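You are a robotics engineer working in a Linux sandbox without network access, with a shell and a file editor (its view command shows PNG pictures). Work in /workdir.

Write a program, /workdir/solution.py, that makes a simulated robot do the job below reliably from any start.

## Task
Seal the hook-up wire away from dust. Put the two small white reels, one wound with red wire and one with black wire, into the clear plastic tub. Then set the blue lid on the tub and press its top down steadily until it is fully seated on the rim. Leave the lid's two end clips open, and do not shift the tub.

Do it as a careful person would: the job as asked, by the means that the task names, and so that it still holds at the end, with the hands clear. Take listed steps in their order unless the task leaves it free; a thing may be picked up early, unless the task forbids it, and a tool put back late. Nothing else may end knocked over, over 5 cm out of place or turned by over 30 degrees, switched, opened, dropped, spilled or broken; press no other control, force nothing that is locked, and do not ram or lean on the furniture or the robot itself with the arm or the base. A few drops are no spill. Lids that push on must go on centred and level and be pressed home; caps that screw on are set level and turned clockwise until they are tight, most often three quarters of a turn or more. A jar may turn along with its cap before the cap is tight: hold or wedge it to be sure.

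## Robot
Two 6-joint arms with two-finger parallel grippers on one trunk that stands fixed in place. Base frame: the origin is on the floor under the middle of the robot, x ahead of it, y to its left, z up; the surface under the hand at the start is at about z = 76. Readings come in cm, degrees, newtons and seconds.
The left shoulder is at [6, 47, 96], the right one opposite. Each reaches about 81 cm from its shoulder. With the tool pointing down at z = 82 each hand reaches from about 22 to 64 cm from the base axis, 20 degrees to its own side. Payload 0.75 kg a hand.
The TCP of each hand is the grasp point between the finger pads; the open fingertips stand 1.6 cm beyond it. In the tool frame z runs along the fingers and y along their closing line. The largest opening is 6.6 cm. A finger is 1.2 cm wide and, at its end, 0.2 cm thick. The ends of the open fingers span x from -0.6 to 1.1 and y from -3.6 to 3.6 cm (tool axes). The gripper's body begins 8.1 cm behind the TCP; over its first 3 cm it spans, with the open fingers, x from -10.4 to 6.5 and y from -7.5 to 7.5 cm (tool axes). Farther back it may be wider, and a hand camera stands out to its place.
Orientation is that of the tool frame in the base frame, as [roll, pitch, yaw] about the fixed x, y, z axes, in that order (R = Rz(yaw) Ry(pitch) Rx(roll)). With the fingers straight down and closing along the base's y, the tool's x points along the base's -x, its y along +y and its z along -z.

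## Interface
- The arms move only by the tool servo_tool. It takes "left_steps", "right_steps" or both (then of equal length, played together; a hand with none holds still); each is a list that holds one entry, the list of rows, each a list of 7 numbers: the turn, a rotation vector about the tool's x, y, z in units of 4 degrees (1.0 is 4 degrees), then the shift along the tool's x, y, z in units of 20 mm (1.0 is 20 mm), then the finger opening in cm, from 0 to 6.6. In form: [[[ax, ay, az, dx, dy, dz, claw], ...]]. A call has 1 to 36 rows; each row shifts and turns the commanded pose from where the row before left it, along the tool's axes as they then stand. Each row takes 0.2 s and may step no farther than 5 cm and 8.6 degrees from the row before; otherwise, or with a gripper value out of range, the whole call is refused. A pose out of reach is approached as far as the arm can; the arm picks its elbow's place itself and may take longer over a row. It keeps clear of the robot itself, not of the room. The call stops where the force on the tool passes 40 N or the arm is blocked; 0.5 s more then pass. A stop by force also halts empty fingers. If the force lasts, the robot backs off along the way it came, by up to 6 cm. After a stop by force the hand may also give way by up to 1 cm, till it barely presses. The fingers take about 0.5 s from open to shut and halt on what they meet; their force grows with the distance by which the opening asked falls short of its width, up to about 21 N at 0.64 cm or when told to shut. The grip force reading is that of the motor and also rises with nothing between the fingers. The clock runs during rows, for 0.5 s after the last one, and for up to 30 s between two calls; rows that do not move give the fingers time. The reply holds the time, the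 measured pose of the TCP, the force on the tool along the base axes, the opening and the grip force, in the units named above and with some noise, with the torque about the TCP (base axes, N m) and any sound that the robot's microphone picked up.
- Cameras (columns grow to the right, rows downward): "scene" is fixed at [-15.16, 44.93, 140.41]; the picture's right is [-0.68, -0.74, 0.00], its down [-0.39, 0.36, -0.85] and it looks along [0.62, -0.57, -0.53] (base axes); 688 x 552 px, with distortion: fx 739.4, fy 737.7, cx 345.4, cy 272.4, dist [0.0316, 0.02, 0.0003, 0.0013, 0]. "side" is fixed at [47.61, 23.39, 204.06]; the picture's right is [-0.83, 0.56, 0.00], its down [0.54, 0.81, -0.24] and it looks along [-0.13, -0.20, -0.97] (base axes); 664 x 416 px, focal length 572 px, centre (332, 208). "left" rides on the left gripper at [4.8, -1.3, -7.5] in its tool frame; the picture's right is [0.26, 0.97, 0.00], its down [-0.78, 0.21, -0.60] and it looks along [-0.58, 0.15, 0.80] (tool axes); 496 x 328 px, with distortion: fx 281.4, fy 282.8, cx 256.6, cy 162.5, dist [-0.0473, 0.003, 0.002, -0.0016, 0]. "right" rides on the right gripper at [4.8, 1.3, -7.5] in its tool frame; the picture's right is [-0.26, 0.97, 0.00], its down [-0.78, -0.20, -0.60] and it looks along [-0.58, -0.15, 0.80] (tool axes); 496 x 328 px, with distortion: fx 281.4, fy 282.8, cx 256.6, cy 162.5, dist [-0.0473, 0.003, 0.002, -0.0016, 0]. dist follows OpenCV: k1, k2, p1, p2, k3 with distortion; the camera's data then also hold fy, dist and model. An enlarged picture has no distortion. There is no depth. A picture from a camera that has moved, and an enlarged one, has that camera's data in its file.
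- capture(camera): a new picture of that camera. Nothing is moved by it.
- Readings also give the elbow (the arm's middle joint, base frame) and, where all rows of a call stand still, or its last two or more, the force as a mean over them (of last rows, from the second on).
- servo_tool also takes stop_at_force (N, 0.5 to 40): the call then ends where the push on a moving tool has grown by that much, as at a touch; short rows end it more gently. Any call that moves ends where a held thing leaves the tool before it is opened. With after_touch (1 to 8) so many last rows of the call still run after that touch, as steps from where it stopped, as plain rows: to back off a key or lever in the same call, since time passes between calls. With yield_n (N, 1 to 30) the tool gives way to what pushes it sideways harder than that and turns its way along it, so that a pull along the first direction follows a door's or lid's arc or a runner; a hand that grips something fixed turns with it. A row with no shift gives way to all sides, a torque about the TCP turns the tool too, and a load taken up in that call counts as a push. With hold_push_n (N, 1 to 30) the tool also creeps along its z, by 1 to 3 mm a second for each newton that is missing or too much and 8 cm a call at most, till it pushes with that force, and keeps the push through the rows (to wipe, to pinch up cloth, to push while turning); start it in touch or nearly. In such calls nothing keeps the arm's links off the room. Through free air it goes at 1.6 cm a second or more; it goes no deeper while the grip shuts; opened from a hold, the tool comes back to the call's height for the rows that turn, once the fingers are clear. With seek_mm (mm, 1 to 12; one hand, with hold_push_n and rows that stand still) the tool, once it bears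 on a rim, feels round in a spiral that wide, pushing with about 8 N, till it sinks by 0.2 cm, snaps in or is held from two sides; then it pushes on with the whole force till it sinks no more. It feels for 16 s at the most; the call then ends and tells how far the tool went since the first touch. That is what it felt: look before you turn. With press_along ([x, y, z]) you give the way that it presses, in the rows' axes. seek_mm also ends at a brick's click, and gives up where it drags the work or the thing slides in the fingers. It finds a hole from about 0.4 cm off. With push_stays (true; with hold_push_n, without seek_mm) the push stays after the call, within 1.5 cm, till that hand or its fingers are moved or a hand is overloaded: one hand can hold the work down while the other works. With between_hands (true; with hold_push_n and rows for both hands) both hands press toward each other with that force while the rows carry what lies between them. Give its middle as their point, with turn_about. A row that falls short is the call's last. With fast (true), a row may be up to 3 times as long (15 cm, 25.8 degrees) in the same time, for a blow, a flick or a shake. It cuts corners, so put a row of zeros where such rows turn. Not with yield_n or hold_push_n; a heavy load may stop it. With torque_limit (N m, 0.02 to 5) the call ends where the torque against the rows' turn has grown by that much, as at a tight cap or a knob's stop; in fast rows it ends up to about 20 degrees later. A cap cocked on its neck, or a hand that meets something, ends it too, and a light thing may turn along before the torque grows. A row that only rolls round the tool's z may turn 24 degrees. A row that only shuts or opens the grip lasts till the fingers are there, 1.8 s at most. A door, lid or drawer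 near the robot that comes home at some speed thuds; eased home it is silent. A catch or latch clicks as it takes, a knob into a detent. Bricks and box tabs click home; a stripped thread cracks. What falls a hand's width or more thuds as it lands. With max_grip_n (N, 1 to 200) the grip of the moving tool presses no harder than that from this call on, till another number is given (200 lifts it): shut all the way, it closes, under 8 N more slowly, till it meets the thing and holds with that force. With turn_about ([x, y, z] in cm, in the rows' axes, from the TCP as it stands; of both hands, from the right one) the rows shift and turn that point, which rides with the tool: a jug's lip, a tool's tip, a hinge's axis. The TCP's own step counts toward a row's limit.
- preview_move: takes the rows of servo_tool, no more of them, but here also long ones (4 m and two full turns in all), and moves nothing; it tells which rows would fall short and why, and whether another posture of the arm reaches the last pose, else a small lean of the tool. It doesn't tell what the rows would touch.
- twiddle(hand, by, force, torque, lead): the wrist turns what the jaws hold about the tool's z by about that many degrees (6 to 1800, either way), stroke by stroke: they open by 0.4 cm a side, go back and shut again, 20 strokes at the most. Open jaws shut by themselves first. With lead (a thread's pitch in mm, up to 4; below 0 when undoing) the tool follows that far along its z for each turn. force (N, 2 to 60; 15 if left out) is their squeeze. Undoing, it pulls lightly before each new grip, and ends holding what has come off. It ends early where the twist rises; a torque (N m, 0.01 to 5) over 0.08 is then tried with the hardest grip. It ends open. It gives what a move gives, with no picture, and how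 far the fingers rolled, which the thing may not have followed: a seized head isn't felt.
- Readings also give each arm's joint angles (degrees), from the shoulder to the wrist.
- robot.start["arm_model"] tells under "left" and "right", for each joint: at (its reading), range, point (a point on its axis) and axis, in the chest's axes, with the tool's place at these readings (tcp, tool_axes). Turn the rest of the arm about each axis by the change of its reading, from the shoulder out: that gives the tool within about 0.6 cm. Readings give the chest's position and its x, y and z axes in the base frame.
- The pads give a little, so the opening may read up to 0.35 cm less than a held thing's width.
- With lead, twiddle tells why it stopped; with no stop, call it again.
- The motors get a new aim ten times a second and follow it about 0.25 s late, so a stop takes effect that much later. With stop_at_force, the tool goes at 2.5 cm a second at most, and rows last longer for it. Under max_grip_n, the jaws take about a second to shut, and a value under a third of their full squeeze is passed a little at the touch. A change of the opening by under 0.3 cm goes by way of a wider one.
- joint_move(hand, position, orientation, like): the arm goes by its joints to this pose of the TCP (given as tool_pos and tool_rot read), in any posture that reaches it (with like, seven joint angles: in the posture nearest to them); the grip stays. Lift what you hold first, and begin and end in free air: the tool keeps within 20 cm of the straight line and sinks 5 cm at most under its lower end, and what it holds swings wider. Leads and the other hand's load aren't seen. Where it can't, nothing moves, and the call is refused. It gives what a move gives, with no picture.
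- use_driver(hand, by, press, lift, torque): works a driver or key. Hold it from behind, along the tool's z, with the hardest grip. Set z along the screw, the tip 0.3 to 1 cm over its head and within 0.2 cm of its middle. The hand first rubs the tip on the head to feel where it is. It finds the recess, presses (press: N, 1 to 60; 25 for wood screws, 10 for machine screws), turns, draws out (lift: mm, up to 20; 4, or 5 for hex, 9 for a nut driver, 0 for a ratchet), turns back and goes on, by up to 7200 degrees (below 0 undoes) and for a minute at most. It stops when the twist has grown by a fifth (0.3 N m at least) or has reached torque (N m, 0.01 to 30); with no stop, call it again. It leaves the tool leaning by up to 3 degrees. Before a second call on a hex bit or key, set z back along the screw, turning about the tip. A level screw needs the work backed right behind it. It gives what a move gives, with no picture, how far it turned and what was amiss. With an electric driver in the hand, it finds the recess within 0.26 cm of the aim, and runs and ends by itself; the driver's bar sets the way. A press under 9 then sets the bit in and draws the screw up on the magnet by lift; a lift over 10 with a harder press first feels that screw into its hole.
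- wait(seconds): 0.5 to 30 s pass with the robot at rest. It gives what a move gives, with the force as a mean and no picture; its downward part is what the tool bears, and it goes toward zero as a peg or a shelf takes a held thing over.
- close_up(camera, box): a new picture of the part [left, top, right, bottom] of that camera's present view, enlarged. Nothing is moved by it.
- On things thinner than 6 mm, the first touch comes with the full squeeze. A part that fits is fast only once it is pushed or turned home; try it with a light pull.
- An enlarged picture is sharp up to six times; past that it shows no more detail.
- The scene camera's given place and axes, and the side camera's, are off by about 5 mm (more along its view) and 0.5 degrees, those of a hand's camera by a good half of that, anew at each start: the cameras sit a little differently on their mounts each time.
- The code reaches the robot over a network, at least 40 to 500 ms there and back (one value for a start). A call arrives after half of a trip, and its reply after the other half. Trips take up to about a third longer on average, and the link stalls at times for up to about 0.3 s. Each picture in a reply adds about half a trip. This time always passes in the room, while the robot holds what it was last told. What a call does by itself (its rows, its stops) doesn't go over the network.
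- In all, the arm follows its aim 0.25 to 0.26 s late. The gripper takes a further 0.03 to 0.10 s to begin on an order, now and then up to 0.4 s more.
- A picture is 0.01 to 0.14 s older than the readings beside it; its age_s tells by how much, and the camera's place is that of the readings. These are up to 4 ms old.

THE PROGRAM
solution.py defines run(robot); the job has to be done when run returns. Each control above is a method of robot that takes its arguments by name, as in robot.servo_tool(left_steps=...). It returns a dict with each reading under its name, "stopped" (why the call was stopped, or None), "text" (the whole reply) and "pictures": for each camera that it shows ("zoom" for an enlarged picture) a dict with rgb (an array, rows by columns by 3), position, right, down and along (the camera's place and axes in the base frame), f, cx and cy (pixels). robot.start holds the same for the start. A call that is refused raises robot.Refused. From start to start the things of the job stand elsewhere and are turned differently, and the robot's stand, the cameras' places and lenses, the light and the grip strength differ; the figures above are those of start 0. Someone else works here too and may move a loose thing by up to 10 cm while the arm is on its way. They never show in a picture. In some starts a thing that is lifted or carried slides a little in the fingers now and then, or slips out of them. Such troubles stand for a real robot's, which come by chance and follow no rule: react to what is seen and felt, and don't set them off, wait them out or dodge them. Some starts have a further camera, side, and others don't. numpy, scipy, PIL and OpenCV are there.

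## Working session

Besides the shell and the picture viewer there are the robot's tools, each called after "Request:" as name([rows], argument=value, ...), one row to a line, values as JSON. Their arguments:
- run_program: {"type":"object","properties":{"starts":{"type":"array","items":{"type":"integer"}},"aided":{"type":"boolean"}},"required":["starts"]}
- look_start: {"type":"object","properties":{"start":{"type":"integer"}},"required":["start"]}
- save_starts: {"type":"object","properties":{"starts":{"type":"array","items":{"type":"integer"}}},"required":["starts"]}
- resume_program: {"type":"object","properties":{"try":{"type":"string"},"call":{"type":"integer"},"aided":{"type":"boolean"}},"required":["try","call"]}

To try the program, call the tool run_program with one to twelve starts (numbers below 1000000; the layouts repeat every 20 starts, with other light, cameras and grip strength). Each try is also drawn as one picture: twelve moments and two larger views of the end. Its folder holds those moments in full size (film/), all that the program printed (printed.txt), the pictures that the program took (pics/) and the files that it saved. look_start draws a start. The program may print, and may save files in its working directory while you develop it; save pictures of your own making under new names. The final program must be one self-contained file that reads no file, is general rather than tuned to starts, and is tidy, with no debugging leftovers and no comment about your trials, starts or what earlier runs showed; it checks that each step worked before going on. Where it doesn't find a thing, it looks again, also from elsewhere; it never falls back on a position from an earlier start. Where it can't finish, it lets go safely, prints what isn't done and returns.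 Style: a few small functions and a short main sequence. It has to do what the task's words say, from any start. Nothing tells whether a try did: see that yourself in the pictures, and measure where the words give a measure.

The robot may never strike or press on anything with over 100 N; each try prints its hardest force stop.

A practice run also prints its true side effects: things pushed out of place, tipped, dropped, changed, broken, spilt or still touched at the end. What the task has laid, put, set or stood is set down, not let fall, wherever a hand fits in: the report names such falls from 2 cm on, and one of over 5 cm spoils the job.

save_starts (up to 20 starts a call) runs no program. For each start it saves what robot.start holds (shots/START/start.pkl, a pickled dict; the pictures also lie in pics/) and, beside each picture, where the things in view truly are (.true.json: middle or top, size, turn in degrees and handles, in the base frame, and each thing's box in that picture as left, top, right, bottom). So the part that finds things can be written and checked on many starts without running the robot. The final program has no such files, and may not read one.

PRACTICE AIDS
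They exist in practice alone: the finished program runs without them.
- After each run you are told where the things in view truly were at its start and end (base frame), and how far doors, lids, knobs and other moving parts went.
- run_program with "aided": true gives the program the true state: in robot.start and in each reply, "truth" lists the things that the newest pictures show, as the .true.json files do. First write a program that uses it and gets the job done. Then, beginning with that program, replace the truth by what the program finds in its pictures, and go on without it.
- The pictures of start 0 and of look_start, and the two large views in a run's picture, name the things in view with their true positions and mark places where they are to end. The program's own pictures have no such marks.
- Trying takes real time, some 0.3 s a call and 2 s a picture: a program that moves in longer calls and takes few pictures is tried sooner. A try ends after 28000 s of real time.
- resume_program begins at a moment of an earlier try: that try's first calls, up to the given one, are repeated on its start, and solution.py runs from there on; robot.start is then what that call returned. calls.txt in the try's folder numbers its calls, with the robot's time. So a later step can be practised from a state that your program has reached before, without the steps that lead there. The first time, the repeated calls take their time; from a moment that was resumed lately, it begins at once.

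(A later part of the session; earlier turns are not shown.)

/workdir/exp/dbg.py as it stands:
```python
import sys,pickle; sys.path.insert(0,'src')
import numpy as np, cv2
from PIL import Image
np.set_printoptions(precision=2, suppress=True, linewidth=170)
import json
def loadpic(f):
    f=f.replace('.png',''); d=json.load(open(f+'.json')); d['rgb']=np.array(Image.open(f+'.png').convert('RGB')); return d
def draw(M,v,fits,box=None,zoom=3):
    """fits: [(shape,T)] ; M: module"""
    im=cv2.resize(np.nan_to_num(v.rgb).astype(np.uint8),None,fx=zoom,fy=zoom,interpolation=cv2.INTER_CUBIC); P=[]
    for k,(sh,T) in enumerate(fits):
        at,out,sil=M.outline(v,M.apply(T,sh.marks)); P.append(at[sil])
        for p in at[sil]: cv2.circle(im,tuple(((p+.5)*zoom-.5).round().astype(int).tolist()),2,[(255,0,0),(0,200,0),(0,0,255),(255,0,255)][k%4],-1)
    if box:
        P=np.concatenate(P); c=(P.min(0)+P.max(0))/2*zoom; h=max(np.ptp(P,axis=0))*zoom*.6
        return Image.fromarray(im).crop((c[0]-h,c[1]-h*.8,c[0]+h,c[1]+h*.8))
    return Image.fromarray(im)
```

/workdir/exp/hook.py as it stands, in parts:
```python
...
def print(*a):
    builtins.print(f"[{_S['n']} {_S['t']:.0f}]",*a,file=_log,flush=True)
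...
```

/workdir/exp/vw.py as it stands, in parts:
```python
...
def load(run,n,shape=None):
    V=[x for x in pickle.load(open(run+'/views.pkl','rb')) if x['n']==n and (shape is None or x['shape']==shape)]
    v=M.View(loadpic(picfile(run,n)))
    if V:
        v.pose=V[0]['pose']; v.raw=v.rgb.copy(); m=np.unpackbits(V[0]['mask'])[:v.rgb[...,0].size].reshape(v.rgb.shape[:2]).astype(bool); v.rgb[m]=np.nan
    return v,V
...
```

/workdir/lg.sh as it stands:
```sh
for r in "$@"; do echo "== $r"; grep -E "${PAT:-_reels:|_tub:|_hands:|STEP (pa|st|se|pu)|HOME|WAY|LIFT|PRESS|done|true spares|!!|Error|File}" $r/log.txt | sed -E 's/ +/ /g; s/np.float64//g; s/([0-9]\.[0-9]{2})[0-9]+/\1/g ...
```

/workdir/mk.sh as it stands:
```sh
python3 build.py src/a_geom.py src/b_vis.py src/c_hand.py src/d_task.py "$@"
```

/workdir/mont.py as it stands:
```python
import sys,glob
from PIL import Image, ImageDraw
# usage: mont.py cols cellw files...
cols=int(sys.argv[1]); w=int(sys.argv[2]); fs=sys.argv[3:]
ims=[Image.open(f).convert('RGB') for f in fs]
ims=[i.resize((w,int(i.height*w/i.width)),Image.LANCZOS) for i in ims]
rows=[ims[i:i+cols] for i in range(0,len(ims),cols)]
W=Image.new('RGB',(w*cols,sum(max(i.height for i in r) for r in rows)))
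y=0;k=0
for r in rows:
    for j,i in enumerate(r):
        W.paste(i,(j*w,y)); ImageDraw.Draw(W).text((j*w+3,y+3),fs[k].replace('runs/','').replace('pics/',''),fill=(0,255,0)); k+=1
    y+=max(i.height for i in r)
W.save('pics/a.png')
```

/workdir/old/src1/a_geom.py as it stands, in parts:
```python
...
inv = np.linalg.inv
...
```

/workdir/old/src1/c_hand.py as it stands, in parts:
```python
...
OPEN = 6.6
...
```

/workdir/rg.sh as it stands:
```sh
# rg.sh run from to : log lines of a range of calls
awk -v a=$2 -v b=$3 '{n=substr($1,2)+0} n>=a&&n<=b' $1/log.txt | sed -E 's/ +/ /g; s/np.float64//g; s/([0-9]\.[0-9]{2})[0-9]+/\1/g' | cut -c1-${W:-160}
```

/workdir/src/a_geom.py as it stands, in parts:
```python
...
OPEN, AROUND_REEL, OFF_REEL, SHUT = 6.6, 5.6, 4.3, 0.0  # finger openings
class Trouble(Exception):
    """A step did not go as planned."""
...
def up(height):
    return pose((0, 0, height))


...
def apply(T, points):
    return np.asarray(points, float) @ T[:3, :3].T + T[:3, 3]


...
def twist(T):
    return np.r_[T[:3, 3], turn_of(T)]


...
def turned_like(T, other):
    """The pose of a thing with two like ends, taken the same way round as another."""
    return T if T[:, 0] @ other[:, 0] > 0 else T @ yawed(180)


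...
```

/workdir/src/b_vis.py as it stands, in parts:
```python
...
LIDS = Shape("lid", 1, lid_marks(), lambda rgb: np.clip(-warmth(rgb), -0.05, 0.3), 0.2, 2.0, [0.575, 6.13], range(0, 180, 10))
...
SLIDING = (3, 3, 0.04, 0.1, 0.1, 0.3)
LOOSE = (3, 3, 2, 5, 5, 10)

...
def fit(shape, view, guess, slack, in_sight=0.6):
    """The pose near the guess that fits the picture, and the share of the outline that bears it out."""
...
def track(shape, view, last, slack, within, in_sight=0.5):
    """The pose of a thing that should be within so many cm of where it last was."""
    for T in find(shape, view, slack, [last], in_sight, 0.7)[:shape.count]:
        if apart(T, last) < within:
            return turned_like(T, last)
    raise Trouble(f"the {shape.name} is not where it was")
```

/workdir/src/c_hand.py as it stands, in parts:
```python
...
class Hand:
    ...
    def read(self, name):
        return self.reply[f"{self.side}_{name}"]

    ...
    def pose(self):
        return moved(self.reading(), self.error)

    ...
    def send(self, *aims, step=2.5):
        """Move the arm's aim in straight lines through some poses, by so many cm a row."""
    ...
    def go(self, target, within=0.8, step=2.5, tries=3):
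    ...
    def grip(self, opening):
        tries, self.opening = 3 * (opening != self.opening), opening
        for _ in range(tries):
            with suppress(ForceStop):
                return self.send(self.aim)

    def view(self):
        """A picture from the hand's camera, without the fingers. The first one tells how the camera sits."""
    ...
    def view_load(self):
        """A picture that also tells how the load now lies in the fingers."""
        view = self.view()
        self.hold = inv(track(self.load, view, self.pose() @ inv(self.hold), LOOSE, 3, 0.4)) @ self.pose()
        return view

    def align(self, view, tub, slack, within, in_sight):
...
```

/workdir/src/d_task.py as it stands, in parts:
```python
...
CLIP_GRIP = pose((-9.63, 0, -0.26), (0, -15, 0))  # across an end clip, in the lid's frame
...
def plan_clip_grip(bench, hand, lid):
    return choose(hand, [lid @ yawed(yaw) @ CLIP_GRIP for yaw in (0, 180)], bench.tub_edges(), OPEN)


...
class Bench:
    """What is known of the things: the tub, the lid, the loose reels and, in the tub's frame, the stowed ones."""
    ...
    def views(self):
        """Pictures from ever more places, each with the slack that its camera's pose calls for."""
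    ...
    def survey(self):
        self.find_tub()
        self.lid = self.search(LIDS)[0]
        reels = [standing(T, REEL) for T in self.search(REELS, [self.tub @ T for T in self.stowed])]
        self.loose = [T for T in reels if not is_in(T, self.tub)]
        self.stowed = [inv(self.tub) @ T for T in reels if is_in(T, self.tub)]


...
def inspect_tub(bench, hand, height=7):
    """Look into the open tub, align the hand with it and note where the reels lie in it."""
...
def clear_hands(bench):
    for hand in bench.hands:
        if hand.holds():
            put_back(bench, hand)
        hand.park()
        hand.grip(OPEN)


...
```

```bash
cd /workdir && sh rg.sh runs/017_start0 12 26; sh rg.sh runs/017_start14 5 40;  sh rg.sh runs/017_start8 5 19
```

```text
[12 21] find reel 1.00 1.00 0.64 0.51 [46.74 18.74 77.22 -0.06 -0.09 -0.01] [ 44.81 -16.4 77.2 -0.07 -0.06 -0.01]
[12 21] STEP set_lid left
[14 29] find tub 1.00 1.00 0.68 0.67 0.58 [ 45.51 -4.14 79.41 0.03 3.29 107.41] d [1.03 0.34 0.41]
[14 29] align left [-0.73 -0.4 -0.15 2.22 -1.75 -2.92] change [-0.73 -0.4 -0.15 2.22 -1.75 -2.92]
[14 29] find reel 1.00 0.76 0.60 0.53 [ 44.88 -16.25 77.29 -0.19 -0.01 -0.01]
[17 35] find lid 1.00 1.00 1.00 1.00 1.00 [ 31.67 4.23 76.35 0.52 -0.21 -89.07] d [ 0.25 -0.17 0.3 ]
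[20 40] find lid 0.99 0.99 0.99 0.99 0.13 [ 31.72 4.45 76.36 0.74 0.01 -88.69] d [0.05 0.22 0.02]
[24 47] grip left 0.0 4.32 [ 31.82 14.09 76.28 -10.78 -12.33 -88.11]
[25 50] LIFT 0.0 16.5
[26 51] !! ['stopped in row 1 (left hand): the held thing left the tool; the commanded pose is now the measured one'] [-1.2, 0.3, -2.3]
[26 51] close_tub: stopped in row 1 (left hand): the held thing left the tool; the commanded pose is now the measured one
[26 51] cpu 7.87
[5 6] find reel 1.00 1.00 0.32 0.27 [50.97 16.92 77.24 0.06 0.05 -0.02] [ 40.89 -15.43 77.23 0. 0.06 -0.02]
[5 6] STEP set_lid right
[7 13] find tub 0.96 0.96 0.57 0.53 0.47 [51.74 -6.53 79.05 1.95 1.22 96.33] d [ 0.22 -0.62 0.05]
[7 13] align right [-0.32 0.66 0.03 -0.33 -2.01 0.7 ] change [-0.32 0.66 0.03 -0.33 -2.01 0.7 ]
[7 13] find reel 1.00 0.65 0.51 0.60 [50.69 16.95 77.28 0.19 0.01 -0.01]
[10 18] find lid 1.00 1.00 1.00 1.00 0.13 [36.72 0.3 76.16 -0.19 0.29 90.26] d [0.42 0. 0.34]
[13 22] find lid 1.00 1.00 1.00 1.00 0.16 [36.82 0.17 76.23 -0.52 0.44 90.12] d [ 0.1 -0.13 0.07]
[17 29] grip right 0.0 4.28 [ 36.94 -9.35 76.11 11.11 -11.64 89.75]
[18 31] LIFT 0.0 24.6
[19 32] !! ['stopped in row 1 (right hand): the held thing left the tool; the commanded pose is now the measured one'] [4.6, 3.7, 0.4]
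[19 32] close_tub: stopped in row 1 (right hand): the held thing left the tool; the commanded pose is now the measured one
[22 41] grip right 6.6 6.6 [ 28.45 -35.8 103.07 1.05 -1.16 49.93]
[23 41] find tub 1.00 0.50 0.48 0.52 [51.53 -5.92 78.59 -0.07 0.05 97.05]
[24 41] find lid 1.00 0.45 0.53 0.54 [36.45 0.19 75.82 -0.73 -0.53 90.15]
[25 41] find reel 1.00 1.00 0.31 0.27 [50.97 16.92 77.23 0.05 0.05 -0.02] [ 40.89 -15.43 77.23 -0. 0.06 -0.01]
[25 41] STEP set_lid right
[27 47] find tub 0.97 0.97 0.55 0.40 0.52 [51.52 -5.85 79.11 0.07 -0.03 97.16] d [-0.01 0.07 0.11]
[27 47] align right [-0.34 0.6 -0.07 -0.4 -2.04 0.59] change [-0.02 -0.06 -0.1 -0.06 -0.03 -0.11]
[27 47] find reel 1.00 0.49 0.40 0.45 [50.72 16.79 77.34 0.21 0.02 -0.01]
[30 52] find lid 1.00 1.00 1.00 1.00 1.00 [36.86 0.11 76.06 -0.29 0.28 89.76] d [ 0.4 -0.08 0.24]
[33 57] find lid 0.99 0.99 0.99 0.99 0.54 [36.94 -0. 76.11 -0.54 0.52 89.65] d [ 0.09 -0.12 0.05]
[38 65] grip right 0.0 4.28 [ 36.98 -9.49 76.04 11.23 -11.72 89.45]
[39 67] true tub lid [ 37.2 -0.2 78.3 -90. 2. ]
[39 67] LIFT 4.28 32.3
[40 70] true tub lid [ 37.6 0.2 88. -91. 2. ]
[5 4] find reel 1.00 1.00 0.29 0.29 [67.08 44.89 77.19 0.04 0.04 -0.01] [43.43 77.11 77.18 0.04 0.05 -0. ]
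[5 4] STEP set_lid left
[7 12] find tub 0.97 0.97 0.40 0.97 0.51 [ 61.53 60.55 78.94 -1.04 -3.3 134.83] d [ 1.55 0.49 -0.06]
[7 12] align left [-1.27 -0.15 0.08 -2.06 1.77 -1.01] change [-1.27 -0.15 0.08 -2.06 1.77 -1.01]
[7 12] find reel 0.98 0.46 0.00 0.33 [66.78 45.44 77.22 -0.07 -0.12 -0. ]
[9 15] find lid 1.00 1.00 1.00 1.00 1.00 [ 45.73 55.46 76.26 0.78 0.83 -44.79] d [-0.01 0.42 -0.28]
[12 18] find lid 1.00 1.00 1.00 1.00 0.56 [ 45.77 55.23 76.39 0.73 0.63 -45.03] d [ 0.03 -0.23 0.13]
[17 25] grip left 0.0 4.29 [ 39.03 62.02 76.26 -5.02 -13.7 -44.82]
[18 26] true tub lid [ 47.5 54.5 78.3 -45. 2. ]
[18 26] LIFT 4.29 25.0
[19 29] true tub lid [ 47.5 54.7 87.5 -46. 2. ]
```

```bash
cd /workdir && cat > exp/g1.py <<'E'
import sys,glob,pickle,re
sys.path.insert(0,'src')
from d_task import *
np.set_printoptions(precision=2,suppress=True,linewidth=200)
for r in sorted(sum([glob.glob(f'runs/{p}_*') for p in sys.argv[1:]],[])):
    V=pickle.load(open(r+'/views.pkl','rb')); M=pickle.load(open(r+'/moves.pkl','rb'))
    for i,m in enumerate(M[1:-2],1):
        if 4.1<m[7]<4.45 and M[i-1][7]>6.4 and m[5][2,3]<84:
            n=m[0]
            vs=[v for v in V if v['shape']=='lid' and v['n']<n]; va=[v for v in V if v['shape']=='lid' and n<v['n']<n+5]
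            lid=turned_like(vs[-1]['rec'][0][0],m[5]); h=inv(lid)@m[5]
            s=f"{r[5:]} {n} {twist(h)} F{M[i-1][6]} open {[x[7] for x in M[i:i+3]]}"
            if va and M[i+2][7]>1:
                mm=[x for x in M if x[0]<va[0]['n']][-1]; s+=f" after {twist(inv(turned_like(va[0]['rec'][0][0],mm[5]))@mm[5])}"
            print(s)
E
python3 exp/g1.py 014 015 016 017; ls runs/017_start14/pics | head -20 | tr '\n' ' '
```

```text
014_start0 98 [ -9.57   0.13  -0.11   0.17 -14.98  -0.2 ] F[-9.6, 8.3, 4.0] open [4.32, 0.0, 0.0]
014_start0 123 [ -9.42   0.25  -0.14   0.31 -15.51   0.06] F[-4.0, 2.2, 10.9] open [4.27, 4.27, 4.25]
014_start0 174 [ -9.52  -0.07  -0.25  -0.01 -15.38  -0.11] F[-11.7, -10.0, 3.4] open [4.3, 4.3, 4.3]
014_start0 218 [ -9.73  -0.12  -0.42  -0.14 -14.47  -0.28] F[-13.0, 11.2, 0.9] open [4.27, 4.27, 4.27]
014_start2 153 [ -9.55   0.19  -0.18   0.34 -14.95   0.44] F[-10.3, 11.7, 6.5] open [4.31, 4.31, 4.31]
014_start8 122 [ -9.54  -0.02  -0.19  -0.19 -15.17   0.35] F[-7.4, -2.2, 7.0] open [4.29, 4.29, 4.29] after [ -9.69  -0.26  -0.14   0.47 -16.3    1.36]
014_start8 174 [ -9.5    0.    -0.28   0.11 -15.2   -0.05] F[-2.0, -2.0, 3.6] open [4.29, 4.29, 4.29] after [ -9.66  -0.5   -0.09   0.43 -16.38   1.  ]
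014_start8 223 [ -9.73  -0.17  -0.39  -0.21 -14.75   0.09] F[-8.1, -2.7, 2.8] open [4.29, 4.29, 4.29]
015_start0 107 [ -9.57   0.19  -0.16   0.03 -15.27   0.08] F[-10.9, 11.0, 8.9] open [4.3, 4.32, 4.3] after [ -9.9   -0.31   0.13  -0.   -16.17   1.33]
015_start0 164 [ -9.5   -0.11  -0.08  -0.2  -15.04  -0.02] F[1.3, -13.1, 13.0] open [4.32, 4.32, 4.32] after [ -9.77  -0.24  -0.03   0.49 -16.2    0.55]
015_start14 118 [ -9.62  -0.06  -0.16   0.27 -14.93  -0.19] F[-11.7, -13.5, 5.4] open [4.28, 4.28, 0.0]
015_start14 138 [ -9.66  -0.02  -0.22   0.2  -14.74  -0.31] F[-7.3, 8.1, 3.2] open [4.28, 4.28, 4.28] after [ -9.9   -0.21  -0.02   0.47 -15.77  -0.11]
015_start8 90 [ -9.64   0.07  -0.23   0.31 -15.13   0.02] F[1.4, 2.4, 8.2] open [4.32, 0.0, 0.0]
015_start8 111 [ -9.67   0.04  -0.2    0.04 -14.83   0.16] F[-11.0, -4.6, 8.1] open [4.29, 0.0, 0.0]
015_start8 131 [ -9.7    0.02  -0.24   0.17 -15.03   0.17] F[-4.8, -0.4, 8.2] open [4.29, 4.29, 4.29] after [ -9.91  -0.38  -0.01   1.28 -16.1    1.27]
015_start8 173 [ -9.67   0.06  -0.23   0.29 -15.11   0.08] F[-4.7, -1.8, 11.4] open [4.32, 0.0, 0.0]
015_start8 199 [ -9.74   0.1   -0.22   0.24 -15.12   0.23] F[0.9, 0.7, 8.5] open [4.32, 4.32, 4.29] after [ -9.92  -0.31  -0.01   0.82 -19.51   1.24]
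015_start8 238 [ -9.64   0.09  -0.25   0.2  -14.87   0.33] F[-10.9, -4.3, 10.9] open [4.32, 4.32, 4.32] after [ -9.89  -0.38   0.03   0.85 -19.63   1.65]
015_start8 283 [ -9.55   0.23  -0.18   0.49 -15.23  -0.06] F[-13.7, -5.6, 13.3] open [4.29, 4.32, 4.32] after [ -9.85  -0.35   0.03   0.92 -19.89   1.44]
016_start14 119 [ -9.39  -0.2   -0.14  -0.53 -15.46  -0.14] F[-5.1, -5.9, 5.5] open [4.28, 4.28, 4.28] after [ -9.79   0.41   0.12  -0.76 -16.44  -1.59]
016_start14 176 [ -9.55  -0.13  -0.41   0.24 -15.14   0.16] F[-22.3, -12.9, 0.4] open [4.28, 4.28, 4.28] after [ -9.89   0.42  -0.08   0.02 -15.82  -1.16]
016_start14 235 [ -9.49  -0.03  -0.21  -0.08 -14.94  -0.04] F[6.0, 2.9, 5.1] open [4.28, 4.28, 4.28] after [ -9.7    0.37   0.08  -0.81 -15.59  -0.97]
016_start14 285 [ -9.41  -0.02  -0.26   0.09 -15.3    0.15] F[1.1, 0.3, -7.4] open [4.28, 4.28, 4.28] after [ -9.69   0.45   0.01  -0.24 -16.33  -1.  ]
016_start14 342 [ -9.47  -0.08  -0.3   -0.08 -15.12   0.15] F[-19.9, -13.6, 1.9] open [4.28, 4.28, 4.28] after [ -9.75   0.33  -0.12  -0.18 -16.05  -0.38]
016_start14 397 [ -9.56  -0.05  -0.3   -0.23 -15.14   0.14] F[-7.5, 6.6, 4.1] open [4.28, 4.28, 4.28] after [ -8.18  -0.16  -1.05   9.26 -29.11   8.52]
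016_start14 424 [ -9.66  -0.17  -0.26  -0.37 -15.02   0.03] F[-13.0, -9.3, 3.5] open [4.28, 4.28, 4.28] after [ -9.82   0.27  -0.04  -0.47 -16.31  -1.19]
016_start14 479 [ -9.59  -0.    -0.35   0.02 -14.97   0.21] F[-11.2, 7.9, 4.2] open [4.28, 4.28, 4.28] after [ -9.07   2.1   -1.     1.22 -16.73   1.67]
016_start8 134 [ -9.61   0.12  -0.21   0.34 -14.93  -0.1 ] F[-6.1, -1.2, 10.4] open [4.29, 4.32, 4.32] after [ -9.85  -0.42   0.02   1.39 -16.19   1.69]
016_start8 191 [ -9.55   0.06  -0.24   0.04 -14.92   0.21] F[0.0, 0.7, 5.6] open [4.29, 4.29, 4.29] after [ -9.69  -0.2    0.01  -0.06 -16.15   1.21]
016_start8 246 [ -9.64   0.03  -0.37  -0.03 -15.05  -0.04] F[2.8, 1.7, 6.4] open [4.29, 4.29, 4.29] after [ -9.74  -0.16  -0.11  -0.04 -15.97   0.65]
016_start8 270 [ -9.48  -0.02  -0.4   -0.15 -15.35  -0.1 ] F[4.2, 4.2, 6.7] open [4.29, 4.29, 4.29] after [ -9.66  -0.19  -0.15  -0.03 -16.1    0.69]
016_start8 325 [ -9.57  -0.1   -0.45  -0.18 -14.97  -0.26] F[-0.9, -0.3, 5.0] open [4.32, 4.32, 4.32] after [ -9.64  -0.17  -0.29  -0.09 -16.11   0.2 ]
017_start0 24 [ -9.63   0.32  -0.16   0.36 -15.25   0.11] F[-8.8, 8.7, 8.9] open [4.32, 0.0, 0.0]
017_start14 17 [ -9.52  -0.1   -0.22  -0.31 -15.09   0.14] F[-7.3, -9.6, 6.9] open [4.28, 0.0, 0.0]
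017_start14 38 [ -9.48  -0.1   -0.18  -0.25 -15.3    0.33] F[-7.5, -9.5, 7.7] open [4.28, 4.28, 4.28] after [ -9.81   0.37   0.03  -0.67 -16.2   -0.41]
017_start14 67 [ -9.61  -0.01  -0.36  -0.11 -14.84   0.16] F[-8.2, -4.8, 3.6] open [4.28, 4.28, 4.28] after [ -9.76   0.32  -0.13  -0.54 -16.14  -0.43]
017_start8 17 [ -9.56   0.04  -0.26   0.17 -15.04   0.03] F[-11.3, -5.4, 12.0] open [4.29, 4.29, 4.29] after [ -9.86  -0.43   0.03   1.1  -16.03   1.27]
017_start8 47 [ -9.46  -0.02  -0.45   0.16 -15.38  -0.08] F[2.8, 1.5, 5.6] open [4.29, 4.29, 4.29] after [ -9.52  -0.05  -0.34  -0.09 -15.28   0.25]
000_left.json 000_left.png 000_right.json 000_right.png 000_scene.json 000_scene.png 000_side.json 000_side.png 004_scene.json 004_scene.png 005_scene.json 005_scene.png 006_scene.json 006_scene.png 008_right.json 008_right.png 012_right.json 012_right.png 016_right.json 016_right.png 
```

```bash
cd /workdir && sh rg.sh runs/017_start8 19 28; cat exp/vw.py; rm -f pics/a.png; python3 exp/vw.py runs/017_start8 12:lid 20:lid 24:lid 27:lid 27:tub
```

```text
[19 29] true tub lid [ 47.5 54.7 87.5 -46. 2. ]
[20 29] find lid 0.92 0.39 0.40 0.35 0.48 [ 46.42 55.28 87.51 0.54 1.69 -46.61] d [ 0.29 -0.03 -0.47]
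[21 33] true tub lid [ 60.4 60. 88.2 -46. 8. ]
[22 35] true tub lid [ 60.6 60. 85.4 -47. 8. ]
[25 37] find lid 0.92 0.38 0.91 0.36 0.27 [ 59.22 60.14 85.44 -0.74 7.63 -47.29] d [-0.1 0.01 0.04]
[25 37] find tub 1.00 0.74 0.57 0.40 0.37 [ 60.11 59.91 78.97 -0.02 -0.02 133.68] d [ 0.12 -0.15 -0.03]
[25 37] align left [-1.41 -0.02 0.11 -2.07 1.78 -0.84] change [-0.14 0.13 0.03 -0.01 0.02 0.17]
[27 40] find lid 0.92 0.38 0.92 0.37 0.25 [ 59.38 60.16 84.19 -1.54 7.24 -47.82] d [ 0.02 -0. -0.02]
[27 40] find tub 1.00 0.59 0.23 0.72 0.72 [ 59.98 60.09 78.97 -0.02 -0.01 133.77] [85.83 21.57 79. -0.01 0.03 40.08] d [-0.01 0.03 -0.03]
[27 40] align left [-1.41 -0.06 0.14 -2.07 1.8 -0.76] change [-0. -0.04 0.03 -0. 0.01 0.08]
[28 43] WAY 1 [0. 0.02 0.04] [-0. -0.1 -0.2] T[-0.7 -0.4 2. ] yaw -2 tilt 8 [82.3, 85.6]
# usage: vw.py rundir call[:shape] ...   draws the recorded fits
from dbg import *
import d_task as M, glob, subprocess
def picfile(run,n):
    caps=[int(l.split()[0]) for l in open(run+'/calls.txt') if 'capture' in l or 'close_up' in l]
    return sorted(f for f in glob.glob(run+'/pics/*.png') if '/000_' not in f)[caps.index(n)]
def load(run,n,shape=None):
    V=[x for x in pickle.load(open(run+'/views.pkl','rb')) if x['n']==n and (shape is None or x['shape']==shape)]
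    v=M.View(loadpic(picfile(run,n)))
    if V:
        v.pose=V[0]['pose']; v.raw=v.rgb.copy(); m=np.unpackbits(V[0]['mask'])[:v.rgb[...,0].size].reshape(v.rgb.shape[:2]).astype(bool); v.rgb[m]=np.nan
    return v,V
SH={'tub':M.TUBS,'lid':M.LIDS,'reel':M.REELS}
if __name__=='__main__':
    fs=[]
    for a in sys.argv[1:]:
        if a.startswith('runs'): run=a; continue
        n,_,sh=a.partition(':'); v,V=load(run,int(n),sh or None); fits=[]
        for x in V:
            C=v.pose@M.inv(x['pose'])
            fits.append((SH[x['shape']],C@max(x['rec'],key=lambda r:r[1])[0]))
            if len(x['hints']): fits.append((SH[x['shape']],C@x['hints'][0]))
        if V: v.rgb=np.where(np.isnan(v.rgb),v.raw*.7+(0,30,0),v.rgb)
        f=f'pics/{run[5:]}_{n}.png'; draw(M,v,fits,zoom=2).save(f); fs.append(f)
    subprocess.run(['python3','mont.py',str(min(3,len(fs))),'660',*fs])Traceback (most recent call last):
  File "/workdir/exp/vw.py", line 18, in <module>
    n,_,sh=a.partition(':'); v,V=load(run,int(n),sh or None); fits=[]
                                 ~~~~^^^^^^^^^^^^^^^^^^^^^^^
  File "/workdir/exp/vw.py", line 9, in load
    v=M.View(loadpic(picfile(run,n)))
                     ~~~~~~~^^^^^^^
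  File "/workdir/exp/vw.py", line 6, in picfile
    return sorted(f for f in glob.glob(run+'/pics/*.png') if '/000_' not in f)[caps.index(n)]
                                                                               ~~~~~~~~~~^^^
ValueError: 24 is not in list
```

View /workdir/pics/a.png

```text
The path /workdir/pics/a.png does not exist. Please provide a valid path.
```

```bash
cd /workdir && rm -f pics/a.png; python3 exp/vw.py runs/017_start8 12:lid 20:lid 27:tub; ls pics/017_*
```

```text
pics/017_start8_12.png
pics/017_start8_20.png
pics/017_start8_27.png
```

View /workdir/pics/017_start8_20.png

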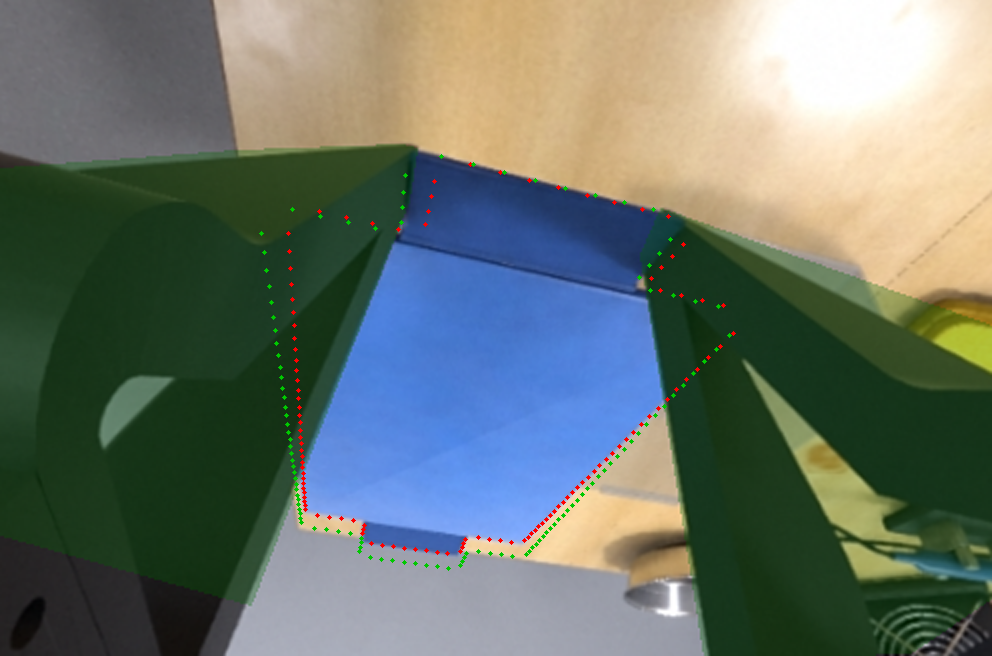

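View /workdir/pics/a.png

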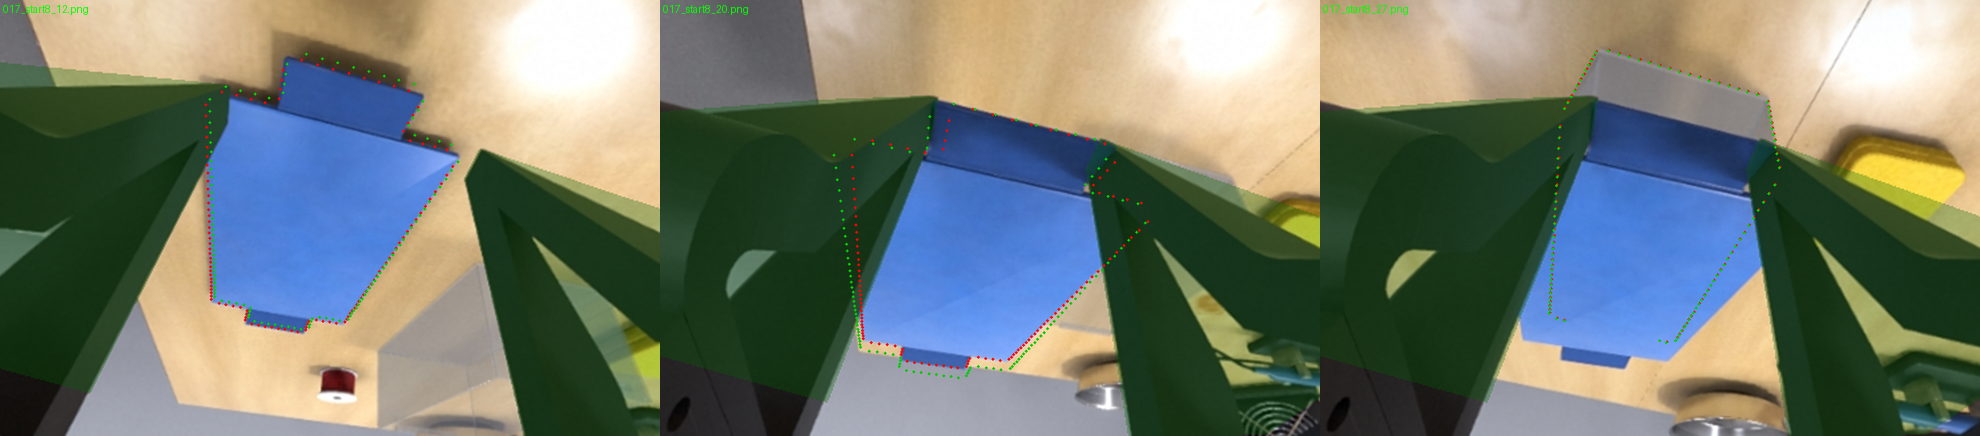

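```bash
cd /workdir && python3 - <<'E'
s=open('src/c_hand.py').read()
s=s.replace('''        view = self.view()
        self.hold = inv(track(self.load, view, self.pose() @ inv(self.hold), LOOSE, 3, 0.4)) @ self.pose()
        return view
''','''        view, held = self.view(), self.load._replace(marks=apply(inv(self.hold), self.load.marks))
        seen, support = fit(held, view, self.pose(), PINCHED, 0.4)
        if support < 0.7:
            raise Trouble(f"the {held.name} has slid in the fingers")
        self.hold = self.hold @ inv(seen) @ self.pose()
        return view
''')
open('src/c_hand.py','w').write(s)
s=open('src/b_vis.py').read()
s=s.replace("LOOSE = (3,","PINCHED = (1, 0.01, 0.5, 2, 5, 3)\nLOOSE = (3,")
open('src/b_vis.py','w').write(s)
E
cat > exp/g2.py <<'E'
from vw import *
from d_task import *
np.set_printoptions(precision=2,suppress=True,linewidth=200)
for r in sorted(sum([glob.glob(f'runs/{p}_*') for p in sys.argv[1:]],[])):
    V=pickle.load(open(r+'/views.pkl','rb')); MM=pickle.load(open(r+'/moves.pkl','rb'))
    for x in V:
        mm=[m for m in MM if m[0]<x['n']]
        if x['shape']=='lid' and mm and 4.1<mm[-1][7]<4.45 and len(x['hints']) and x['in_sight']==.4:
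            v,_=load(r,x['n'],'lid'); H=mm[-1][5]
            held=LIDS._replace(marks=apply(inv(CLIP_GRIP),LIDS.marks)); s=f"{r[5:]} {x['n']}"
            for sl in (PINCHED,(1,.01,.1,.1,5,3)):
                seen,sup=fit(held,v,H,sl,.4); s+=f" {sup:.2f} {twist(CLIP_GRIP@inv(seen)@H)}"
            print(s)
E
python3 exp/g2.py 017 015 | head -40
cat > exp/lifts.py <<'E'

def _run(robot):
    bench = Bench(robot); clear_hands(bench); bench.survey()
    hand=max(bench.hands, key=lambda hand: plan_clip_grip(bench, hand, bench.lid).merit); _S['hand']=hand
    inspect_tub(bench,hand,3)
    thing=turned_like(bench.lid,plan_clip_grip(bench,hand,bench.lid).pose)
    hand.go(thing@CLIP_GRIP@up(9)); thing = track(LIDS, hand.view(), thing, LOOSE, 12)
    for dz in (-.15,0,.15,.3)*3:
        hold=up(dz)@CLIP_GRIP
        hand.go(thing @ hold @ up(3.5), 0.4, step=1)
        thing = track(LIDS, hand.view(), thing, LOOSE, 3)
        for height in (1.8, 0.6, 0):
            hand.go(thing @ hold @ up(height), 0.2, tries=2)
        a=twist(inv(thing)@hand.pose()); f=hand.read('wrist_force')
        hand.grip(SHUT); o=hand.read('opening'); T=hand.pose()
        try:
            hand.go(up(2.5)@T,step=1); print('LIFT',dz,a[:3],f,o,hand.read('opening'))
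            hand.go(up(.4)@T,.3,step=1)
        except Trouble as e: print('LIFT',dz,a[:3],e)
        with suppress(Trouble): hand.grip(OPEN)
        hand.send(hand.aim)
E
sh mk.sh exp/hook.py exp/lifts.py
```

```text
015_start0 110 1.00 [ -9.67  -0.    -0.11  -0.47 -16.75   0.47] 1.00 [ -9.61  -0.    -0.18  -0.08 -16.9    0.46]
015_start0 166 0.94 [ -9.63  -0.    -0.17  -0.15 -16.58  -0.09] 0.94 [ -9.6   -0.    -0.2   -0.   -16.66  -0.09]
015_start14 120 1.00 [ -9.58   0.    -0.26   0.15 -20.66  -0.15] 1.00 [ -9.57   0.    -0.27   0.02 -20.68  -0.09]
015_start14 140 1.00 [ -9.75  -0.    -0.18  -0.03 -16.21  -0.68] 1.00 [ -9.72  -0.    -0.21   0.09 -16.29  -0.69]
015_start14 200 1.00 [ -9.88   0.     0.11  -0.24 -16.36  -0.27] 0.98 [ -9.84  -0.01   0.07  -0.   -16.51  -0.42]
015_start8 133 1.00 [ -9.66  -0.    -0.32   0.3  -17.     0.33] 1.00 [ -9.68  -0.    -0.29  -0.02 -16.93   0.36]
015_start8 201 1.00 [ -9.71  -0.    -0.24   0.21 -20.06   0.47] 1.00 [ -9.72  -0.    -0.23  -0.03 -20.05   0.56]
015_start8 241 1.00 [ -9.61  -0.    -0.28   0.25 -20.37   0.72] 1.00 [ -9.64  -0.    -0.25  -0.07 -20.3    0.79]
015_start8 286 1.00 [ -9.6   -0.    -0.24   0.28 -20.56   0.6 ] 1.00 [ -9.63  -0.    -0.22  -0.05 -20.51   0.67]
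017_start14 41 0.98 [ -9.55   0.    -0.26  -0.1  -16.92   0.56] 0.98 [ -9.55   0.    -0.25  -0.07 -16.91   0.56]
017_start14 44 1.00 [ -9.49   0.    -0.26  -0.23 -20.76   0.25] 1.00 [ -9.51   0.    -0.23  -0.04 -20.7    0.22]
017_start14 46 1.00 [ -9.48   0.    -0.25  -0.25 -20.81   0.23] 1.00 [ -9.5    0.    -0.23  -0.04 -20.78   0.2 ]
017_start14 69 1.00 [ -9.54   0.    -0.37  -0.04 -16.73   0.39] 1.00 [ -9.55   0.    -0.36  -0.04 -16.69   0.41]
017_start14 73 1.00 [ -9.5    0.    -0.41  -0.06 -16.75   0.35] 1.00 [ -9.54   0.    -0.37  -0.04 -16.65   0.38]
017_start14 76 1.00 [ -9.52   0.    -0.39  -0.07 -16.69   0.35] 1.00 [ -9.54   0.    -0.36  -0.04 -16.63   0.4 ]
017_start8 20 1.00 [ -9.56  -0.    -0.34   0.13 -17.07   0.24] 1.00 [ -9.59  -0.    -0.3   -0.02 -16.96   0.24]
017_start8 25 1.00 [ -9.58  -0.    -0.29   0.08 -16.93   0.24] 1.00 [ -9.59  -0.    -0.27  -0.02 -16.88   0.24]
017_start8 27 1.00 [ -9.57  -0.    -0.29   0.08 -16.95   0.25] 1.00 [ -9.58  -0.    -0.28  -0.03 -16.92   0.26]
017_start8 49 0.98 [ -9.5   -0.    -0.37  -0.23 -15.38   0.13] 0.98 [ -9.5   -0.    -0.37  -0.04 -15.35   0.08]
017_start8 52 0.98 [ -9.46  -0.    -0.4    0.06 -15.59   0.1 ] 0.98 [ -9.5   -0.    -0.36  -0.03 -15.47   0.09]
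017_start8 54 0.98 [ -9.48  -0.    -0.38  -0.07 -15.54   0.09] 0.98 [ -9.49  -0.    -0.36  -0.03 -15.46   0.08]
```

Request:
run_program(starts=[0,14], aided=true)

```text
start 0: the program ran to its end; ended at 226 s after 142 calls; force stops 0; side effects: none; picture: runs/018_start0/film.png
truly, at the start (base frame, cm): red wire reel middle [45.7, -16.0, 77.2], turned -177.0 degrees; spares tub middle [46.2, 3.7, 79.0], turned -75.0 degrees; black wire reel middle [47.9, 18.9, 77.2], turned -9.0 degrees; right lid clip middle [32.0, -4.5, 76.7], turned to 99.9 degrees (shut 0.0, open 100.0); tub lid middle [32.0, 5.0, 76.3], turned -90.0 degrees; left lid clip middle [32.0, 14.5, 76.7], turned to 99.9 degrees (shut 0.0, open 100.0); sponge middle [57.5, 2.5, 76.9]; transmitter bind button middle [62.4, 15.7, 80.2], slid to -0.0 (shut 0.0, open 0.2); steel parts dish middle [62.5, -34.0, 78.1], turned -90.0 degrees; red arming switch middle [63.6, 27.9, 81.4], turned to -22.0 degrees (shut -22.0, open 22.0); green power board middle [70.0, 0.0, 76.2], turned -84.0 degrees
truly, at the end (base frame, cm): red wire reel middle [45.7, -16.0, 77.2], turned -177.0 degrees; spares tub middle [46.2, 3.7, 79.0], turned -75.0 degrees; black wire reel middle [47.9, 18.9, 77.2], turned -9.0 degrees; right lid clip middle [31.6, -3.4, 76.7], turned to 99.9 degrees (shut 0.0, open 100.0); tub lid middle [31.7, 6.1, 76.3], turned -90.0 degrees; left lid clip middle [31.8, 15.6, 76.7], turned to 100.0 degrees (shut 0.0, open 100.0); sponge middle [57.5, 2.5, 76.9]; transmitter bind button middle [62.4, 15.7, 80.2], slid to -0.0 (shut 0.0, open 0.2); green power board middle [70.0, 0.0, 76.2], turned -84.0 degrees; yaw stick middle [68.1, 15.9, 82.3], turned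 to 0.0 degrees (shut -26.0, open 26.0); red arming switch middle [63.6, 27.9, 81.4], turned to -22.0 degrees (shut -22.0, open 22.0); steel parts dish middle [62.5, -34.0, 78.1], turned -90.0 degrees; radio transmitter middle [71.9, 20.4, 78.3], turned -98.0 degrees
truly, parts that move: right lid clip turns from 0 (shut) to 100 (open) degrees: 99.9 at the start, 97.9 to 100 on the way, 99.9 at the end; left lid clip turns from 0 (shut) to 100 (open) degrees: 99.9 at the start, 99.9 to 100 on the way, 100 at the end; transmitter bind button slides from 0 (shut) to 2 (open) mm: -0 at the start, -0 to -0 on the way, -0 at the end; red arming switch turns from -22 (shut) to 22 (open) degrees: -22 at the start, -22 to -22 on the way, -22 at the end; yaw stick turns from -26 (shut) to 26 (open) degrees: 0 at the start, 0 to 0 on the way, 0 at the end; fourth motor turns from 0 (shut) to 360 (open) degrees: 0 at the start, 0 to 0 on the way, 0 at the end; transmitter power switch turns from -22 (shut) to 22 (open) degrees: -22 at the start, -22 to -22 on the way, -22 at the end

start 14: the program ran to its end; ended at 208 s after 142 calls; force stops 0; side effects: none; picture: runs/018_start14/film.png
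truly, at the start (base frame, cm): red wire reel middle [41.0, -15.6, 77.2], turned -107.0 degrees; spares tub middle [52.0, -6.2, 79.0], turned 96.0 degrees; black wire reel middle [51.4, 16.8, 77.2], turned 146.0 degrees; right lid clip middle [37.0, -9.5, 76.7], turned to 99.9 degrees (shut 0.0, open 100.0); left lid clip middle [37.0, 9.5, 76.7], turned to 99.9 degrees (shut 0.0, open 100.0); tub lid middle [37.0, 0.0, 76.3], turned -90.0 degrees; sponge middle [62.5, -2.5, 76.9]
truly, at the end (base frame, cm): red wire reel middle [41.0, -15.6, 77.2], turned -107.0 degrees; spares tub middle [52.0, -6.2, 79.0], turned 96.0 degrees; black wire reel middle [51.4, 16.8, 77.2], turned 146.0 degrees; left lid clip middle [37.9, 9.0, 76.7], turned to 99.9 degrees (shut 0.0, open 100.0); tub lid middle [37.3, -0.4, 76.3], turned -94.0 degrees; right lid clip middle [36.6, -9.9, 76.7], turned to 100.0 degrees (shut 0.0, open 100.0); sponge middle [62.5, -2.5, 76.9]; transmitter bind button middle [67.4, 10.7, 80.2], slid to -0.0 (shut 0.0, open 0.2); red arming switch middle [68.6, 22.9, 81.4], turned to -22.0 degrees (shut -22.0, open 22.0); yaw stick middle [73.1, 10.9, 82.3], turned to 0.0 degrees (shut -26.0, open 26.0); radio transmitter middle [76.9, 15.4, 78.3], turned -98.0 degrees; transmitter power switch middle [73.3, 15.9, 81.4], turned to -22.0 degrees (shut -22.0, open 22.0); fourth motor middle [60.5, 37.8, 83.4], turned to 0.0 degrees (shut 0.0, open 360.0); throttle stick middle [73.1, 21.0, 81.9], turned to -26.0 degrees (shut -26.0, open 26.0); fourth propeller nut middle [60.5, 37.8, 86.9], turned -90.0 degrees; green power board middle [75.0, -5.0, 76.2], turned -84.0 degrees
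truly, parts that move: right lid clip turns from 0 (shut) to 100 (open) degrees: 99.9 at the start, 99.9 to 100 on the way, 100 at the end; left lid clip turns from 0 (shut) to 100 (open) degrees: 99.9 at the start, 98 to 100 on the way, 99.9 at the end; fourth motor turns from 0 (shut) to 360 (open) degrees: 0 at the start, 0 to 0 on the way, 0 at the end; transmitter bind button slides from 0 (shut) to 2 (open) mm: -0 at the start, -0 to -0 on the way, -0 at the end; yaw stick turns from -26 (shut) to 26 (open) degrees: 0 at the start, 0 to 0 on the way, 0 at the end; red arming switch turns from -22 (shut) to 22 (open) degrees: -22 at the start, -22 to -22 on the way, -22 at the end; transmitter power switch turns from -22 (shut) to 22 (open) degrees: -22 at the start, -22 to -22 on the way, -22 at the end; throttle stick turns from -26 (shut) to 26 (open) degrees: -26 at the start, -26 to -26 on the way, -26 at the end
```

```bash
cd /workdir && PAT='LIFT|Error|File|Trouble' sh lg.sh runs/018_* | head -60
```

```text
== runs/018_start0
[17 33] LIFT -0.15 [-9.49 -0.25 -0.2 ] [3.7, -2.4, 11.2] 4.32 4.32
[27 48] LIFT 0 [-9.73 -0.09 -0.16] [-7.0, -10.8, 5.3] 4.32 4.32
[38 66] LIFT 0.15 [-9.62 -0.05 -0.13] [-6.3, -11.2, 5.2] 4.3 4.3
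[49 82] LIFT 0.3 [-9.5 0.11 0.1 ] [-4.8, -6.9, 4.9] 4.32 4.32
[61 100] LIFT -0.15 [-9.71 0.02 -0.24] [-7.6, -12.3, 6.2] 4.3 4.32
[71 117] LIFT 0 [-9.62 -0. -0.21] [-6.7, -11.9, 8.4] 4.3 4.3
[82 134] LIFT 0.15 [-9.62 -0.01 -0.17] [-6.3, -11.3, 5.1] 4.3 4.3
[93 152] LIFT 0.3 [-9.56 -0.02 0.06] [-6.0, -12.3, 5.2] 4.32 4.32
[104 168] LIFT -0.15 [-9.46 -0.01 -0.19] [-1.0, -3.7, 10.1] 4.32 4.32
[116 187] LIFT 0 [-9.63 -0.09 -0.19] [-7.4, -15.7, 10.3] 4.32 4.32
[127 204] LIFT 0.15 [-9.52 -0.05 -0.11] [0.7, 1.0, 4.6] 4.3 4.3
[139 222] LIFT 0.3 [-9.75 0.04 -0.01] [-5.2, -8.7, 5.6] 4.3 4.3
== runs/018_start14
[17 29] LIFT -0.15 [-9.57 0.06 -0.19] [0.2, 2.5, 12.8] 4.32 4.28
[29 46] LIFT 0 [-9.46 0.2 -0.13] [-1.0, 1.9, 4.0] 4.28 4.28
[39 61] LIFT 0.15 [-9.6 0.05 -0.13] [-8.6, 10.0, 5.6] 4.28 4.28
[49 76] LIFT 0.3 [-9.61 0.01 0.01] [-7.2, 7.7, 3.6] 4.28 0.0
[50 77] LIFT 0.3 [-9.61 0.01 0.01] stopped in row 1 (left hand): the held thing left the tool
[61 92] LIFT -0.15 [-9.55 0.1 -0.19] [-5.9, 8.7, 10.7] 4.28 4.28
[72 107] LIFT 0 [-9.76 0.01 -0.19] [-9.4, 12.3, 8.2] 4.28 4.28
[83 123] LIFT 0.15 [-9.63 -0.09 -0.13] [-10.9, 9.3, 4.4] 4.28 4.28
[93 138] LIFT 0.3 [-9.71 0.06 -0.06] [-8.2, 10.2, 4.6] 4.28 4.28
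[105 155] LIFT -0.15 [-9.62 0.08 -0.18] [-12.7, 15.4, 9.8] 4.28 0.0
[106 156] LIFT -0.15 [-9.62 0.08 -0.18] stopped in row 1 (left hand): the held thing left the tool
[116 170] LIFT 0 [-9.63 0.09 -0.15] [-9.4, 11.5, 8.5] 4.28 4.28
[127 186] LIFT 0.15 [-9.53 0.07 -0.1 ] [-10.0, 10.0, 4.5] 4.28 4.28
[139 204] LIFT 0.3 [-9.52 0.04 0.15] [-1.6, 3.7, 4.9] 4.28 4.28
```

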